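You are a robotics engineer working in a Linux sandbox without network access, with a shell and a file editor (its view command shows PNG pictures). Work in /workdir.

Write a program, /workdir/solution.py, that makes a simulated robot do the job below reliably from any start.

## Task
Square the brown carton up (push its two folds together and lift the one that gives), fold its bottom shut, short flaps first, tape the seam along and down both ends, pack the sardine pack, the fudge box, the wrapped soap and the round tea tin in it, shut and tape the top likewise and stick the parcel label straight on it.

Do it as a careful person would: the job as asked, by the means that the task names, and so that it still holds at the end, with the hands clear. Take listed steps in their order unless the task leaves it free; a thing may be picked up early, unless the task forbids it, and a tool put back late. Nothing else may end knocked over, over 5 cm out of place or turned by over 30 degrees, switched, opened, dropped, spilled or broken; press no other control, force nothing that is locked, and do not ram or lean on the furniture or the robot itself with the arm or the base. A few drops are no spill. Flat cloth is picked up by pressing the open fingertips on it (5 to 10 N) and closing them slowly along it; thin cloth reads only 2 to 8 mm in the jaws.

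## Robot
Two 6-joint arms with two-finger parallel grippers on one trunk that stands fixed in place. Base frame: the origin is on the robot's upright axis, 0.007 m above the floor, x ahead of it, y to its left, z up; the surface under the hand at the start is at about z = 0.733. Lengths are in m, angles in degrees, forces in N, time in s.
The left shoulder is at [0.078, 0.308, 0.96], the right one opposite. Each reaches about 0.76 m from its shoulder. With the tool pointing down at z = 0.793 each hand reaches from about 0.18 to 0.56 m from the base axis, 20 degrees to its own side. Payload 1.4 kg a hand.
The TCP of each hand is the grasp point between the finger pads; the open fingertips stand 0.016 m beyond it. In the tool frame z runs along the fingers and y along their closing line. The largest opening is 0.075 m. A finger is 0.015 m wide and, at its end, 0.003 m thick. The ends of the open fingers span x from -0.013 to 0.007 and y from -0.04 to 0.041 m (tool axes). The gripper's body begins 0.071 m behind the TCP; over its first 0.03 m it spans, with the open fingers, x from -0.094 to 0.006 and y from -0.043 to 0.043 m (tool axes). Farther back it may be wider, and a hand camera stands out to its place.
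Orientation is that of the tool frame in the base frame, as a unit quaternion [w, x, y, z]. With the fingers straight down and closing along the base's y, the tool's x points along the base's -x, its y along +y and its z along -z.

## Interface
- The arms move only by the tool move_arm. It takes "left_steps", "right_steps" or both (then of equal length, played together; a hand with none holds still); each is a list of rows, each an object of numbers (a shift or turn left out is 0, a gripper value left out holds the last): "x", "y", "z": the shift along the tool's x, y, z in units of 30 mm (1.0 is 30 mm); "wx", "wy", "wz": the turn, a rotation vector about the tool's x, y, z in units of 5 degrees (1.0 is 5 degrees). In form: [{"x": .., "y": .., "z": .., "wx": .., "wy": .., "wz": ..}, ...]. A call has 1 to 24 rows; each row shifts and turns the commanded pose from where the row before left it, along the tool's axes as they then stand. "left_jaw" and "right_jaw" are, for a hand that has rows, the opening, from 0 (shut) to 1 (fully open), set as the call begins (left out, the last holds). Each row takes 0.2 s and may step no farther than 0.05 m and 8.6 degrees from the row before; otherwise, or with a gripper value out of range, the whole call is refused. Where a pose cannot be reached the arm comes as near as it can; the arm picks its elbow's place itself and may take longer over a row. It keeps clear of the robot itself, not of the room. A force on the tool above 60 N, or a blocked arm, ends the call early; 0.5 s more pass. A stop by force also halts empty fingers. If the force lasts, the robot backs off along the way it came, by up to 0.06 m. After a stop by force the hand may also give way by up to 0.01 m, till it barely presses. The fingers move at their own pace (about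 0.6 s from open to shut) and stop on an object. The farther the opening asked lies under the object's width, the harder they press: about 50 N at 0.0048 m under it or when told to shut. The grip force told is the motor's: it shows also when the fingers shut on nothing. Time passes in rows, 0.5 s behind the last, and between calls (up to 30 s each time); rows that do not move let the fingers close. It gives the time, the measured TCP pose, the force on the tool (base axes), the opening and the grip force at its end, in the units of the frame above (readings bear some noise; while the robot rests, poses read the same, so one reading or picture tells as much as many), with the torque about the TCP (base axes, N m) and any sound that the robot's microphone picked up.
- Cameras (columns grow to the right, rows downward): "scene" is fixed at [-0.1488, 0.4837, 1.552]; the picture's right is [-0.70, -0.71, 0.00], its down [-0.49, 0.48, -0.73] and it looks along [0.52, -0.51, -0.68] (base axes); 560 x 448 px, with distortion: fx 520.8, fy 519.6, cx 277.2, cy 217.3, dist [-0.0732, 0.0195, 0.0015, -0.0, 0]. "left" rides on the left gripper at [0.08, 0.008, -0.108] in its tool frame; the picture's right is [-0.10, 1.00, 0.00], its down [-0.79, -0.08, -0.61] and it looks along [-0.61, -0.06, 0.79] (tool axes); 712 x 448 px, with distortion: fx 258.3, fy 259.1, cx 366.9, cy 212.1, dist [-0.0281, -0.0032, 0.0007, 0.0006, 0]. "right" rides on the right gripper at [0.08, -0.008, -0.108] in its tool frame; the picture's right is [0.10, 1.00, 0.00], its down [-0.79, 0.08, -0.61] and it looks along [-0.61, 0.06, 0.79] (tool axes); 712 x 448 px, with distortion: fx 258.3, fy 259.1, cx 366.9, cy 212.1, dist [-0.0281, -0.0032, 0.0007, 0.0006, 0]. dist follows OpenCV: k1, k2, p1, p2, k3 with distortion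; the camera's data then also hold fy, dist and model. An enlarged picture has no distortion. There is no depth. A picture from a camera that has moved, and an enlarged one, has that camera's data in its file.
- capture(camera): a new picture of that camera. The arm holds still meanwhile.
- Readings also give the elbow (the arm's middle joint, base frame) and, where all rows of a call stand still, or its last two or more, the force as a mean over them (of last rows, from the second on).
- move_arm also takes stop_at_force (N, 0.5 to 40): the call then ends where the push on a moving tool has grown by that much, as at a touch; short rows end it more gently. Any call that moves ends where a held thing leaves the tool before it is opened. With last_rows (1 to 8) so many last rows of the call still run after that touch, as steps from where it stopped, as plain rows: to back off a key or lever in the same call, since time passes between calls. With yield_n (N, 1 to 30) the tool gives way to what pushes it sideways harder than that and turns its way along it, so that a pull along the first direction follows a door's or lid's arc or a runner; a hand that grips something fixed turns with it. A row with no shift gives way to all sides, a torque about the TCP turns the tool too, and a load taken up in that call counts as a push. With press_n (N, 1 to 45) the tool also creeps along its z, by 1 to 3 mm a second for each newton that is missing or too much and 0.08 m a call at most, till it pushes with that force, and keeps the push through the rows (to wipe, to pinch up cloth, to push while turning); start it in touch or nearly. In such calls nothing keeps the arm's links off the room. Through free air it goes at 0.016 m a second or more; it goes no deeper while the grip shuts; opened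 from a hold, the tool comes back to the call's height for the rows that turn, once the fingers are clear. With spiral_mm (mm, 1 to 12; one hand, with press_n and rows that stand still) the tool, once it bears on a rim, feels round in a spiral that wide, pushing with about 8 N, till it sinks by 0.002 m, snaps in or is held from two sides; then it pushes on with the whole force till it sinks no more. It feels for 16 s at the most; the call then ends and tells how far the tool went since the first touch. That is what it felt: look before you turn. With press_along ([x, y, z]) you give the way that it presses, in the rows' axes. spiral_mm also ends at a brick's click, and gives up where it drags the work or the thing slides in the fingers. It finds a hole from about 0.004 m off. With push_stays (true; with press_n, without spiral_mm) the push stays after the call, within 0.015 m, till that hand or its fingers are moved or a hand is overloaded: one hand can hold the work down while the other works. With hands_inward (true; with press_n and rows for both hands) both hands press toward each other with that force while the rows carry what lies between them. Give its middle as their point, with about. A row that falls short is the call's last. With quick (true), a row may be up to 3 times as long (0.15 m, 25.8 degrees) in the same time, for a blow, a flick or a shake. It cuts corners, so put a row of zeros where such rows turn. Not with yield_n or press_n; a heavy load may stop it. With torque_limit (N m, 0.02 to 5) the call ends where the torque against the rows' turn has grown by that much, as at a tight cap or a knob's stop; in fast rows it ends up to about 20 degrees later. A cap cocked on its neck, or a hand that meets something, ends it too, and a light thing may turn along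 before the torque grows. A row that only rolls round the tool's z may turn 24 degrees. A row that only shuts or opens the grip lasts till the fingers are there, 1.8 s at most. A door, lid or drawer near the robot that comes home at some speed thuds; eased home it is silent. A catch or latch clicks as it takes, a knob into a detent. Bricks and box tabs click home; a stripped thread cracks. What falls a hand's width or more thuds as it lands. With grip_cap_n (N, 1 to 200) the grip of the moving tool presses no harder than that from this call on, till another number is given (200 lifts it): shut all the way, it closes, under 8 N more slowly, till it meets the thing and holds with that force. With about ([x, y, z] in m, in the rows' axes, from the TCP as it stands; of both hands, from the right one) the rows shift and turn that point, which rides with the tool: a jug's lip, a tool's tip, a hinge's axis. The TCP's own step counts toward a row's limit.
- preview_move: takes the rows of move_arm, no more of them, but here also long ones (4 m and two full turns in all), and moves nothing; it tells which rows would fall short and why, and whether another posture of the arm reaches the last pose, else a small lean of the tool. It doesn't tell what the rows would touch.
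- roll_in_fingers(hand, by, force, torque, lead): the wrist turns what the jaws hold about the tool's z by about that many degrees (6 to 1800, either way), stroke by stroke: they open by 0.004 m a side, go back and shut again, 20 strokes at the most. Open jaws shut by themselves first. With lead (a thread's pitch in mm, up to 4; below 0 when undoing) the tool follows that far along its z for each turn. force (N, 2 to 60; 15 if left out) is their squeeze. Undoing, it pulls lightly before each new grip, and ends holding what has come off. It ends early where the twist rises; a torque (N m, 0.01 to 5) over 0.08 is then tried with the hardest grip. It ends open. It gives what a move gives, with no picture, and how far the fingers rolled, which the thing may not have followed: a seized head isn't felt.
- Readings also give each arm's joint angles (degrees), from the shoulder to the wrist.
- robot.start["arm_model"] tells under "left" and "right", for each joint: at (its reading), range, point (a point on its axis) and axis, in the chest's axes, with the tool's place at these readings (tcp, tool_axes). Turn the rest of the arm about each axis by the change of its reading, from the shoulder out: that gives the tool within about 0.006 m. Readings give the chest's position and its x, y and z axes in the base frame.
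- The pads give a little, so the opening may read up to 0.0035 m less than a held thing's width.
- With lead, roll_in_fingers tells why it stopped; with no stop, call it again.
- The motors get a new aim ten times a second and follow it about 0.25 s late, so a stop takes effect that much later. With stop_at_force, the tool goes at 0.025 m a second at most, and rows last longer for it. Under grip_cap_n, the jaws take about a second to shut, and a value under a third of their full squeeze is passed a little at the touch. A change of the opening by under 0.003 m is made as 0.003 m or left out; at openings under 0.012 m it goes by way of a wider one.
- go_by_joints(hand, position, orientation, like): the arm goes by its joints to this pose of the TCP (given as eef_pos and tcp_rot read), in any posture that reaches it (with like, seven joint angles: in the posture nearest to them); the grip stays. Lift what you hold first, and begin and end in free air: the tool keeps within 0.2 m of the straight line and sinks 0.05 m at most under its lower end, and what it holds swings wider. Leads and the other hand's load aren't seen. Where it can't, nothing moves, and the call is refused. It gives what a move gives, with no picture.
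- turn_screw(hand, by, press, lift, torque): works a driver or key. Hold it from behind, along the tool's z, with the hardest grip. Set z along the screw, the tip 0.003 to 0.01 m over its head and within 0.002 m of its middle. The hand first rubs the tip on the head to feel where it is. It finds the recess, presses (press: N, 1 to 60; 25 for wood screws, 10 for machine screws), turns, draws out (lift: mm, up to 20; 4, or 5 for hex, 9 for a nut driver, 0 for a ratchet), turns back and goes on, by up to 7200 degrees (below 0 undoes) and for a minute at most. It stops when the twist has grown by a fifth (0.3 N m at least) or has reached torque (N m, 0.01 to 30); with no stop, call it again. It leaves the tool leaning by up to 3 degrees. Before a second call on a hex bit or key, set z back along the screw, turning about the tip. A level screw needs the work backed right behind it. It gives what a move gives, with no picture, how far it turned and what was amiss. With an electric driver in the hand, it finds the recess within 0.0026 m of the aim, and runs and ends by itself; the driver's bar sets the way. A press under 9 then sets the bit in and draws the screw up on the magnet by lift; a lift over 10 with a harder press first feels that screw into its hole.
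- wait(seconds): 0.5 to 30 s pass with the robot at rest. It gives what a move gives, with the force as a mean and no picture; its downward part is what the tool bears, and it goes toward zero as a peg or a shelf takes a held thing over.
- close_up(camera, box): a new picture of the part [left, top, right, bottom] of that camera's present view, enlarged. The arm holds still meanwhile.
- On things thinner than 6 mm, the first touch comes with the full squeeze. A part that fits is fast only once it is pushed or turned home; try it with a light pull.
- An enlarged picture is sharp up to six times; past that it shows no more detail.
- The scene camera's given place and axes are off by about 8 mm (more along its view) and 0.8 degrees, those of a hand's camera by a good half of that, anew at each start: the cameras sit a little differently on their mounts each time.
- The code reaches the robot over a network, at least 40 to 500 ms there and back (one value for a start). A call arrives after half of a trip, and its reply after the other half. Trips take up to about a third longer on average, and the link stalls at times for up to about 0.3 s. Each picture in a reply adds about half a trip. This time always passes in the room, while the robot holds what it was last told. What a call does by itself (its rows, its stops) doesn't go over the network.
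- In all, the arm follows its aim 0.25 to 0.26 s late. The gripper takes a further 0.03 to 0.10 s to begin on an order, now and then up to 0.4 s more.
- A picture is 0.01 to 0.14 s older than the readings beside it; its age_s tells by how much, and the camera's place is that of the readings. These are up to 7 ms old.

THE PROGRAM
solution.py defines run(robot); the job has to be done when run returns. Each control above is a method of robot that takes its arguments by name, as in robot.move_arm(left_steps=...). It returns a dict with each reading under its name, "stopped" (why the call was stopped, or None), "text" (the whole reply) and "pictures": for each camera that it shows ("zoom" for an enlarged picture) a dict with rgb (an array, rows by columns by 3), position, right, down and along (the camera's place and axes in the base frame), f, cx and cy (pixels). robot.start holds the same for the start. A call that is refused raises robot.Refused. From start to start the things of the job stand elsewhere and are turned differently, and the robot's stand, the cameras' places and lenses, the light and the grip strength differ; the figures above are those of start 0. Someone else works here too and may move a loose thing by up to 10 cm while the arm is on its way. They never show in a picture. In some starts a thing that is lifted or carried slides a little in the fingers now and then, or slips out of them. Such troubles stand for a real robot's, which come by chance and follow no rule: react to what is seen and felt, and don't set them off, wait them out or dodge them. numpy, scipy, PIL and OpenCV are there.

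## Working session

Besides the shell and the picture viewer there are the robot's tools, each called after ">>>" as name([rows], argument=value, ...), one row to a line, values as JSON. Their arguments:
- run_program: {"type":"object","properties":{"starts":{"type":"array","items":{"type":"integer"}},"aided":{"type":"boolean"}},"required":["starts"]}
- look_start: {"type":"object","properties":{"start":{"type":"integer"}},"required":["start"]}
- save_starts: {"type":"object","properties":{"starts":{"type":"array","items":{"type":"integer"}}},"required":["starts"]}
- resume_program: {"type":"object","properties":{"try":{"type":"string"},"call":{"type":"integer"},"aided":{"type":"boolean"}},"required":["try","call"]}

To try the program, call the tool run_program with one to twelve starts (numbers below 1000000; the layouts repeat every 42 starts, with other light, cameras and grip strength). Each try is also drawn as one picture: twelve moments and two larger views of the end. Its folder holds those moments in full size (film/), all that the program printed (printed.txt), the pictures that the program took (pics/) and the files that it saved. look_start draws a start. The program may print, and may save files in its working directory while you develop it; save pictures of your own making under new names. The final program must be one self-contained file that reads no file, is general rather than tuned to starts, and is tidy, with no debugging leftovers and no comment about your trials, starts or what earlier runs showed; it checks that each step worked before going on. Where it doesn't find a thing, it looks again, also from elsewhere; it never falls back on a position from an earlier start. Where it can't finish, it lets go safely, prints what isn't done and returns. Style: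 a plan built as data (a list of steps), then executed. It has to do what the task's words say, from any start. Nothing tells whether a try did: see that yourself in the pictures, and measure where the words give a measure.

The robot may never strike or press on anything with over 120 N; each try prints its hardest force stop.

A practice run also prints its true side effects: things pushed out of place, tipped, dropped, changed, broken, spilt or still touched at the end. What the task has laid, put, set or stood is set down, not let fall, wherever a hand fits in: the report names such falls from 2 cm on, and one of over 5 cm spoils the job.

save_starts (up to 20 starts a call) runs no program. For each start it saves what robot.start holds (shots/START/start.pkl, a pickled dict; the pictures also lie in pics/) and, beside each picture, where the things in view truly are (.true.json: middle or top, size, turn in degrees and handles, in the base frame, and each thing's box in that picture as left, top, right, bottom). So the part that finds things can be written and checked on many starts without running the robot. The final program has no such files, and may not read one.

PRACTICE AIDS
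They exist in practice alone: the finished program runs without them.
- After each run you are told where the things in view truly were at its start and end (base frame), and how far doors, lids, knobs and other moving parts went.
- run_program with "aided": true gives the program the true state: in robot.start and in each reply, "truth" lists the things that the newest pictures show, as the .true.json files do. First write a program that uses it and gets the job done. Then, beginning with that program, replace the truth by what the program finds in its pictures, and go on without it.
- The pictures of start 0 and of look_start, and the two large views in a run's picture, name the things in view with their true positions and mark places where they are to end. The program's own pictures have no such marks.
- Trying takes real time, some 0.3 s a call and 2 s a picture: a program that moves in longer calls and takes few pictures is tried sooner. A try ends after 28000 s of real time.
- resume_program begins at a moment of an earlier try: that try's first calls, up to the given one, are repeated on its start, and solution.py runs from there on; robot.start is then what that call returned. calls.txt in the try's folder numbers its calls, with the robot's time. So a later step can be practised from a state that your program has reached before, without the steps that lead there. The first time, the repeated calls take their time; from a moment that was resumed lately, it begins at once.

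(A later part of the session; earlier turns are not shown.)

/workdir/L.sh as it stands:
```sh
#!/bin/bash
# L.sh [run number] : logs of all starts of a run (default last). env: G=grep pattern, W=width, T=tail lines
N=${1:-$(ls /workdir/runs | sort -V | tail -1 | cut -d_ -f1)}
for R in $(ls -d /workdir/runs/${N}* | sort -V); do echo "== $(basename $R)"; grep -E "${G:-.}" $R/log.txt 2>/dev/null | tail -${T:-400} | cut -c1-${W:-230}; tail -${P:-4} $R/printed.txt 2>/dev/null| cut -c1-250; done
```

```bash
cd /workdir && ls && wc -l p/*.py && cat p/taper.py && cat solution.py && cat l.sh
```

```text
L.sh
dry.py
l.sh
ov.py
p
pic.py
pics
runs
shots
solution.py
src
start0
sub.py
t
tile.py
top.py
v
   120 p/arms.py
   229 p/closer.py
   308 p/former.py
   118 p/geometry.py
   182 p/handler.py
    78 p/harness.py
   113 p/models.py
   139 p/mover.py
   191 p/planner.py
   207 p/rig.py
   250 p/sight.py
   134 p/survey.py
   125 p/taper.py
    19 p/trace_dev.py
  2213 total
from closer import *

# ---------------------------------------------------------------- taping

# The roller's way: along the seam and above it, the gun's backward lean, and the push along the seam and upward.
END = LENGTH / 2 + CARD / 2 + ROLLER
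TAPE_WAY = np.array([(-END - 0.05, -0.03, 12, 0, 0), (-END - 0.004, -0.07, 12, 0, 0), (-END, -0.07, 12, 5.5, 0), (-END, -0.005, 12, 5.5, 0),
                     (-END, -0.003, 12, 2, 0), (-END + 0.004, 0.009, 14, 1.5, -1), (-END + 0.014, ROLLER, 16, 0.7, -6), (0.01, ROLLER, 16, 0.7, -6),
                     (END - 0.03, ROLLER, -28, 0.7, -6), (END - 0.017, ROLLER, -33, 0.3, -5), (END - 0.004, 0.009, -40, -1, -1),
                     (END, -0.007, -45, -2, 0), (END, -0.007, -45, -5.5, 0), (END, -0.07, -45, -5.5, 0), (END + 0.004, -0.07, -45, 0, 0),
                     (END + 0.06, -0.02, -45, 0, 0)])
HANDOVER = 7


def gun_poses(S, way):
    return S @ pose(way[:, :1] * X + way[:, 1:2] * Z, rot(Y, -way[:, 2]) @ axes(Y, -Z))


def gun_grips(for_taping):
    """Tool poses on the gun's handle, and what each costs. For taping, the hand's camera has to be over the roll."""
    tilt, ahead = (grid(range(14, 30, 3), [1]) if for_taping else grid(range(-5, 36, 5), (1, -1))).T
    return pose(-0.004 * Z, rot(Y, -tilt) @ axes(-Z, ahead[:, None] * X)), ((tilt - 20) / (9 if for_taping else 40)) ** 2


class Taper(Closer):
    """Tapes a seam with the gun in the right hand, while the left one holds the carton."""

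    def gun_places(self, steps):
        """Level frames for the gun, shifted and turned about its roll from where it belongs, and what each costs for lack of room."""
        gun = self.home["tape gun"]
        roll = apply(gun.pose, ROLL)
        places = pose(roll + steps * [1, 1, 0], rot(Z, steps[:, 2])) @ pose(-roll)
        return places @ gun.pose @ GUN_HOLD, self.crowding(places, shape("tape gun", gun), self.solids("tape gun"), 0.03, 0.03)

    def take_gun(self):
        """Take the gun for taping. If the wrist cannot do so where it lies, lay it more handily first."""
        errand = Errand("tape gun", *gun_grips(True), None, None, None)
        if self.pick_plan("right", errand)[0] > FAIR:
            steps = grid(np.arange(-0.12, 0.05, 0.02), np.arange(0, 0.13, 0.02), range(-10, 51, 10))
            goals, costs = self.gun_places(steps)
            costs += self.rate("right", [Stage(goals @ errand.grips[2], OPEN, self.solids("tape gun"))], stay=0) + np.linalg.norm(steps / [0.15, 0.15, 90], axis=1)
            best = np.argsort(costs)[:20]
            aside = Errand("tape gun", *gun_grips(False), goals[best], costs[best] - costs.min(), 0.06)
            self.put(self.take(aside, ["right"]), aside)
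        self.take(errand, ["right"])

    def return_gun(self, attempt):
        """Lay the gun back where it belongs; by way of another grip, if the wrist cannot do so with this one."""
        steps = grid(np.arange(-0.12, 0.05, 0.01), np.arange(-0.02, 0.13, 0.01), range(-15, 51, 5))
        goals, costs = self.gun_places(steps)
        amiss = np.linalg.norm(steps / [0.028, 0.028, 17], axis=1)
        near = Errand("tape gun", *gun_grips(False), goals, costs - costs.min() + np.minimum(amiss, 1) ** 2 + 2 * (amiss > 1) + 0.1 * amiss, 0.06)
        if self.load["right"].name:
            self.check_held("right")
            self.put("right", near)
            self.close_look("right", "tape gun")
        for again in (True, False):
            far, turned = gap(*(gun.pose @ pose(GUN_MIDDLE) for gun in (self.things["tape gun"], self.home["tape gun"])))
            log("   gun is off by", mm(far), turned)  #D
            if far < 0.035 and turned < 21:
                return
            if again:
                home = near._replace(goals=goals[amiss < 1], costs=amiss[amiss < 1] ** 2)
                self.put(self.take(home, ["right"]), home)
                self.close_look("right", "tape gun")
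        raise Failed("the tape gun is not back in its place")

    def tape_plan(self, carton, end, grip):
        """The right hand's way with the gun, and the left hand's two holds: first on both long flaps, then beside the seam."""
        S, solids = seam_frame(carton), self.solids("carton", "tape gun")
        shut = shape("carton", bent(carton, {(wall, end): 90 for wall in WALLS}))
        guns = gun_poses(S, TAPE_WAY)
        held = balls_round(shape("tape gun", Thing(pose())), grip)
        way = self.choose("right", [Stage(gun @ grip, 0.022, solids, held=held) for gun in guns], stay=0)
        passing = [(shape("tape gun", Thing(gun)), q) for gun, q in zip(guns, self.arms["right"].inverse(way.poses)[0])]
        along, tilt, flip = grid((0.065, 0.08), range(-10, 61, 5), (0, 180)).T
        first = S @ tip_at(np.outer(along, X), rot(Y, 180 + tilt) @ rot(Z, flip))
        spots = np.repeat(grid((0.1, 0.06, 0.0), (-0.07, 0.07), [0]), len(ANY_TURN), 0)
        second = tip_on(apply(S, spots), np.tile(ANY_TURN, (6, 1, 1)), Z)
        holds = []
        for poses, opening, moments, prefer in ((first, OPEN, passing[HANDOVER:HANDOVER + 1], ((tilt - 25) / 40) ** 2 + 10 * (along - 0.065)),
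                                                (second, 0, passing[HANDOVER::2], 2 * (1 + second[:, 2, 2]) ** 2 + 3 * spots[:, 0])):
            stages = [Stage(pose((0.03 + 0.6 * opening) * Z) @ poses, opening, solids + moments[0][0], other=moments[0][1])]
            holds.append(self.choose("left", stages + [Stage(poses, opening, solids + gun, shut, other=q) for gun, q in moments], prefer))
        return way, *holds

    def roll(self, S, way):
        """Run the roller along a part of its way. Gives how often the tape was heard to pay out."""
        grip, self.sounds = inv(self.load["right"].thing.pose), ""
        for start, goal in zip(way, way[1:]):
            for step in np.linspace(start, goal, int(np.linalg.norm((goal - start)[:2]) / 0.017) + 2)[1:]:
                push, heard = S[:3, :3] @ (step[3] * X + step[4] * Z), len(self.sounds)
                self.creep({"right": gun_poses(S, step[None]) @ grip}, 0.005, 2, 4, {"right": unit(push)}, speed=0.04, push={"right": push})
                log("     roll", mm(step[:2]), mm(apply(inv(S), self.point("right"))), (self.effort("right") @ S[:3, :3]).round(), self.sounds[heard:].replace("heard: ", ""))  #D
                if self.opening("right") < 0.012:
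                    raise Failed("the tape gun slipped out of the jaws")
        return self.sounds.count("rip")

    def tape(self, attempt, end):
        """Press the long flaps shut, and lay tape up one end of the carton, along the seam and down the other end."""
        if not self.load["right"].name:
            self.take_gun()
        for _ in range(2):
            way, first, second = self.tape_plan(self.watch(free=["left"]), end, inv(self.load["right"].thing.pose))
            log("   tape", why(way, first, second))  #D
            self.come_to([way, first], (None, OPEN))
            self.check_held("right")
        self.move({"left": pose(0.035 * Z) @ first.poses[1]}, 0.05)
        self.creep({"left": first.poses[1]}, 0.005, 2, loose={"left": Z}, speed=GENTLY, push={"left": -20 * Z})
        carton = self.watch(bent(self.carton, {(wall, end): 90 for wall in WALLS}), free=())
        S = seam_frame(carton)
        self.load["right"] = self.load["right"]._replace(point=self.load["right"].thing.pose[:3, 3])
        rips = self.roll(S, TAPE_WAY[:HANDOVER + 1])
        self.move({"left": first.poses[1::-1]}, 0.05)
        self.come_to([second])
        self.creep({"left": second.poses[1]}, 0.004, 2, loose={"left": Z}, speed=0.035)
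        self.move({"left": second.poses[1]}, rest=3, push={"left": -20 * Z})
        S = seam_frame(self.watch(free=()))
        rips += self.roll(S, TAPE_WAY[HANDOVER:])
        log("   rips", rips)  #D
        self.load["right"] = self.load["right"]._replace(point=TIP)
        self.move({"left": second.poses[1::-1]}, 0.05)
        self.move({"right": self.drawn_back("right", self.hand("right"), 0.06)})
        self.step_back("left")
        self.watch(free=["left"])
import os; os.environ['OPENBLAS_NUM_THREADS']='1'
import sys; sys.path.insert(0,'/workdir/p')
from taper import *
import harness
PLAN=[('calibrate',2),('lay_handy',2),('open_up',2),('square',2),('crease_short',2),('fold_short',1,'bottom'),('fold_long',1,'bottom'),('tape',1,'bottom'),('return_gun',1)]
def run(robot):
    j,i=harness.begin(Taper,robot)
    for k,(name,tries,*a) in enumerate(PLAN):
        if k<i: continue
        for attempt in range(tries):
            try: getattr(j,name)(attempt,*a); harness.checkpoint(j,k+1,name); break
            except Failed as e:
                log('FAILED',name,e)
                if attempt==tries-1: return
                j.back_off()
#!/bin/bash
W=${W:-200} /workdir/L.sh $1 | sed 's/ top \[-*0 -*0 -*0 -*0\]//; s/ bot \[-*0 -*0 -*0 -*0\]//; s/ pitch -*0//; s/-0\b\([^.]\)/0\1/g; s/   */ /g'
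```

```bash
cd /workdir && cat p/rig.py
```

```text
from models import *

# ---------------------------------------------------------------- driving the robot

CAMERAS = SIDES + ("scene",)
OPEN, GENTLY = 0.075, 0.025

# The whole trim holds that of each arm, and then the scene camera's nudge.
ARM_SPREAD = np.repeat([0.009, 0.04, 0.0045, 0.007, 0.0025, 0.007], 3)
TRIM_SPREAD = np.r_[ARM_SPREAD, ARM_SPREAD, 0.008, 0.008, 0.014, [0.014] * 3]
TRIM_OF = {"left": slice(0, 18), "right": slice(18, 36), "scene": slice(36, 42)}

# What a hand carries, in the tool frame: balls that cover it, its weight and where that acts, and the point that it works with;
# then its name, the thing itself, and the tool's pose in its level frame.
Load = namedtuple("Load", "balls weight middle point name thing grip", defaults=(np.zeros((0, 4)), 0.0, TIP, TIP, None, None, None))
Shot = namedtuple("Shot", "camera picture joints openings")


class Failed(Exception):
    """Something did not go as it should; the step may be tried again."""


def trimmed_eye(shot, trim):
    own = trim[..., TRIM_OF[shot.camera]]
    if shot.camera == "scene":
        return pose(shot.picture["position"], axes(shot.picture["along"], shot.picture["right"])) @ nudge(own)
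    arm = Arm(shot.camera, own)
    return arm.forward(shot.joints[shot.camera] + arm.offsets) @ arm.mount


def trim_effect(shot, trim):
    """How each value of the trim nudges the shot's camera."""
    return offset(trimmed_eye(shot, trim), trimmed_eye(shot, trim + 1e-4 * np.eye(len(trim)))).T / 1e-4


class Rig:
    """The robot with true poses in and out: it makes up for joint offsets, friction and softness."""

    def __init__(self, robot):
        self.robot, self.reply, self.sounds = robot, robot.start, ""
        self.scene = robot.start["pictures"]["scene"]
        self.set_trim(0 * TRIM_SPREAD, np.diag(TRIM_SPREAD ** 2))
        self.greys = {camera: [] for camera in CAMERAS}
        self.load = {side: Load() for side in SIDES}
        self.friction = {side: FRICTION for side in SIDES}
        self.restart()

    def set_trim(self, trim, doubt):
        self.trim, self.trim_doubt = trim, doubt
        self.arms = {side: Arm(side, trim[TRIM_OF[side]]) for side in SIDES}

    def restart(self):
        """Take the measured poses as the commanded ones."""
        self.sent = {side: self.reading(side) for side in SIDES}
        self.aim = {side: self.joints(side) for side in SIDES}
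        self.drag, self.bias = ({side: np.zeros(6) for side in SIDES} for _ in range(2))
        self.push = {side: np.zeros(3) for side in SIDES}

    def call(self, control, **arguments):
        try:
            reply = getattr(self.robot, control)(**arguments)
        except self.robot.Refused as refusal:
            raise Failed(f"{control} was refused: {refusal}") from refusal
        peek("call", self, control, reply)  #D
        if "left_eef_pos" in reply:
            self.reply = reply
        self.sounds += " ".join(line for line in reply["text"].split("\n") if "heard" in line)
        return reply

    def reading(self, side):
        return pose(self.reply[side + "_eef_pos"], Rotation.from_quat(np.roll(self.reply[side + "_tcp_rot"], -1)).as_matrix())

    def joints(self, side):
        return AS_READ[side].inverse(self.reading(side))[0] + self.arms[side].offsets

    def hand(self, side):
        return self.arms[side].forward(self.joints(side))

    def point(self, side):
        """Where the fingertips, or the working point of what they hold, are."""
        return apply(self.hand(side), self.load[side].point)

    def lag(self, side):
        """From the working point to where it should be."""
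        return apply(self.arms[side].forward(self.aim[side]), self.load[side].point) - self.point(side)

    def opening(self, side):
        return self.reply[side + "_grip_width"]

    def give(self, side, q, force):
        """How far the joints yield under the hand's load and this push."""
        load = self.load[side]
        torque = np.einsum("...ij,...i", self.arms[side].jacobian(q, load.point), force) + load.weight * self.arms[side].jacobian(q, load.middle)[..., 2, :]
        return torque / STIFFNESS

    def rubbing(self, side, q):
        """How far friction holds the joints back, going the way they last went."""
        return self.drag[side] * self.friction[side] * [1, 1 + 0.8 * max(math.sin(q[1]), -0.3), 1, 1, 1, 1]

    def effort(self, side):
        """The force that the working point exerts, as the joints' yielding shows it."""
        q = self.joints(side)
        strain = AS_READ[side].inverse(self.sent[side])[0] + self.arms[side].offsets - q - self.give(side, q, np.zeros(3)) - self.rubbing(side, q)
        return np.linalg.lstsq(self.arms[side].jacobian(q, self.load[side].point).T / (STIFFNESS * FRICTION)[:, None], strain / FRICTION, rcond=None)[0]

    def leads(self, side, path, forces):
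        """By how much the command must run ahead of each joint vector, against friction and softness."""
        at, drags = self.joints(side), []
        for q in path + 0.2 * (self.give(side, path, forces) - self.give(side, path, self.push[side])):
            moving = 1 - np.exp(-((q - at) / 0.004) ** 2)
            self.drag[side] = self.drag[side] + moving * (np.sign(q - at) - self.drag[side])
            at = at + moving * (q - at)
            drags.append(self.rubbing(side, q))
        return np.array(drags) + self.bias[side] - self.arms[side].offsets + self.give(side, path, forces)

    def learn_friction(self, side):
        """After a move through free air: joints that fell short have more friction than was thought."""
        short = np.clip((self.aim[side] - self.joints(side)) * self.drag[side] ** 3, -0.015, 0.015)
        self.friction[side] = np.clip(self.friction[side] + 0.2 * short, 0.3 * FRICTION, 2.5 * FRICTION)

    def play(self, paths, push=None, jaws=None, **options):
        """Take the arms through joint vectors, one a row, while their pushes change to the given ones."""
        commands = {}
        for side, path in paths.items():
            forces = np.linspace(self.push[side], (push or {}).get(side, np.zeros(3)), len(path) + 1)[1:]
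            least = np.maximum(LOW[side], np.radians([-180, -90, -74, -90, -86, -120]))
            wanted = np.clip(path + self.leads(side, path, forces), least + 0.02, HIGH[side] - [0.02, 0.02, 0.02, 0.02, 0.05, 0.02])
            commands[side] = np.vstack([AS_READ[side].inverse(self.sent[side])[0], wanted])
            self.aim[side], self.push[side] = path[-1], forces[-1]
        steps = [gap(P[:-1], P[1:]) for side, Q in commands.items() for P in [AS_READ[side].forward(Q)]]
        parts = np.max([np.maximum(far / 0.046, turned / 8) for far, turned in steps], 0).astype(int) + 1
        poses = {side: AS_READ[side].forward(np.concatenate([np.linspace(a, b, n + 1)[1:] for a, b, n in zip(Q, Q[1:], parts)]))
                 for side, Q in commands.items()}
        options.update({side + "_jaw": float(np.clip(width / OPEN, 0, 1)) for side, width in (jaws or {}).items()})
        for first in range(0, parts.sum(), 24):
            for side, P in poses.items():
                P = np.array([self.sent[side], *P[first:first + 24]])
                rows = offset(P[:-1], P[1:]) / np.repeat([0.03, math.radians(5)], 3)
                options[side + "_steps"] = [dict(zip(("x", "y", "z", "wx", "wy", "wz"), row)) for row in rows.tolist()]
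                self.sent[side] = P[-1]
            reply = self.call("move_arm", **options)
            log("     strain", {k: (mm(gap(self.sent[k], self.reading(k))[0]), round(gap(self.sent[k], self.reading(k))[1])) for k in poses}, parts.sum()) if max(gap(self.sent[k], self.reading(k))[0] for k in poses) > 0.1 else None  #D
            if reply["stopped"] or "out of reach" in reply["text"]:
                self.restart()
                raise Failed(reply["stopped"] or "a pose was out of reach")

    def move(self, goals, speed=0.12, rest=0, **options):
        """Move hands in straight lines to a pose each, or through equally many."""
        ways = {side: np.array([self.arms[side].forward(self.aim[side]), *np.reshape(goal, (-1, 4, 4))]) for side, goal in goals.items()}
        steps = [gap(P[:-1], P[1:]) for P in ways.values()]
        parts = np.max([np.maximum(far, turned / 250) / (0.2 * speed) for far, turned in steps], 0).astype(int) + 1
        paths = {}
        for side, P in ways.items():
            poses = np.concatenate([blend(A, B, np.linspace(0, 1, n + 1)[1:]) for A, B, n in zip(P, P[1:], parts)] + [P[-1:]] * rest)
            paths[side], margin = self.arms[side].inverse(poses)
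            if margin.min() < -8:
                raise Failed(f"the {side} arm cannot go that way")
        self.play(paths, **options)

    def creep(self, goals, within=0.003, tries=3, most=12.0, loose=None, **options):
        """Move, then make up for what the hands lack, but not along the loose ways or beyond a force. True if they got there."""
        for left in range(tries)[::-1]:
            self.move(goals, **options)
            goals, lacks = {side: self.arms[side].forward(self.aim[side]) for side in goals}, {}
            for side, goal in goals.items():
                ways = np.reshape((loose or {}).get(side, []), (-1, 3))
                goal = pose(-ways.T @ ways @ self.lag(side)) @ goal
                far, turned = gap(goal @ pose(self.load[side].point), self.hand(side) @ pose(self.load[side].point))
                if max(far, 0.0012 * turned) > within:
                    lacks[side] = np.clip(self.arms[side].inverse(goal)[0] - self.joints(side), -0.15, 0.15)
            if not lacks:
                return True
            for side, lack in lacks.items() if left else ():
                strain = np.linalg.norm(self.effort(side) - self.push[side]) / most
                self.bias[side] = (self.bias[side] + lack * (lack * self.drag[side] > 0)) / max(1, strain)
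        return False

    def grip(self, side, width, force=200):
        """Set the jaws and give the opening that they come to. Opening leaves the cap on their force as it is."""
        cap = {} if width else {"grip_cap_n": force}
        self.play({side: np.array([self.aim[side]] * (4 if force > 50 else 10))}, self.push, {side: width}, **cap)
        return self.opening(side)

    def wait(self, seconds):
        self.call("wait", seconds=seconds)

    def snapshot(self, camera, picture):
        return Shot(camera, picture, {side: self.joints(side) - self.arms[side].offsets for side in SIDES}, {side: self.opening(side) for side in SIDES})

    def shoot(self, camera, around=None):
        """A new picture; the scene camera's is enlarged to the points given."""
        if around is not None and camera == "scene":
            size = np.array(self.scene["rgb"].shape[1::-1])
            local = apply(inv(trimmed_eye(self.snapshot(camera, self.scene), self.trim)), around)
            pixels = local[:, :2] / local[:, 2:] * self.scene["f"] + [self.scene["cx"], self.scene["cy"]]
            half = size * np.clip((0.5 * np.ptp(pixels, axis=0) + 25) / size, 0.1, 0.5).max()
            middle = np.clip((pixels.min(0) + pixels.max(0)) / 2, half, size - half)
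            box = np.r_[middle - half, middle + half].astype(int).tolist()
            return self.snapshot(camera, self.call("close_up", camera=camera, box=box)["pictures"]["zoom"])
        return self.snapshot(camera, self.call("capture", camera=camera)["pictures"][camera])

    def view(self, shot):
        effect, camera = trim_effect(shot, self.trim), shot.camera
        play = np.repeat([0.0004, 0.0004] if camera == "scene" else [0.0015, 0.005], 3)
        lumps = [lump for side in SIDES for lump in self.arms[side].lumps(shot.joints[side] + self.arms[side].offsets, shot.openings[side], side == camera)]
        return View(shot.picture, trimmed_eye(shot, self.trim), np.linalg.cholesky(effect @ self.trim_doubt @ effect.T + np.diag(play ** 2)),
                    lumps, np.median(self.greys[camera], 0) if self.greys[camera] else None)
```

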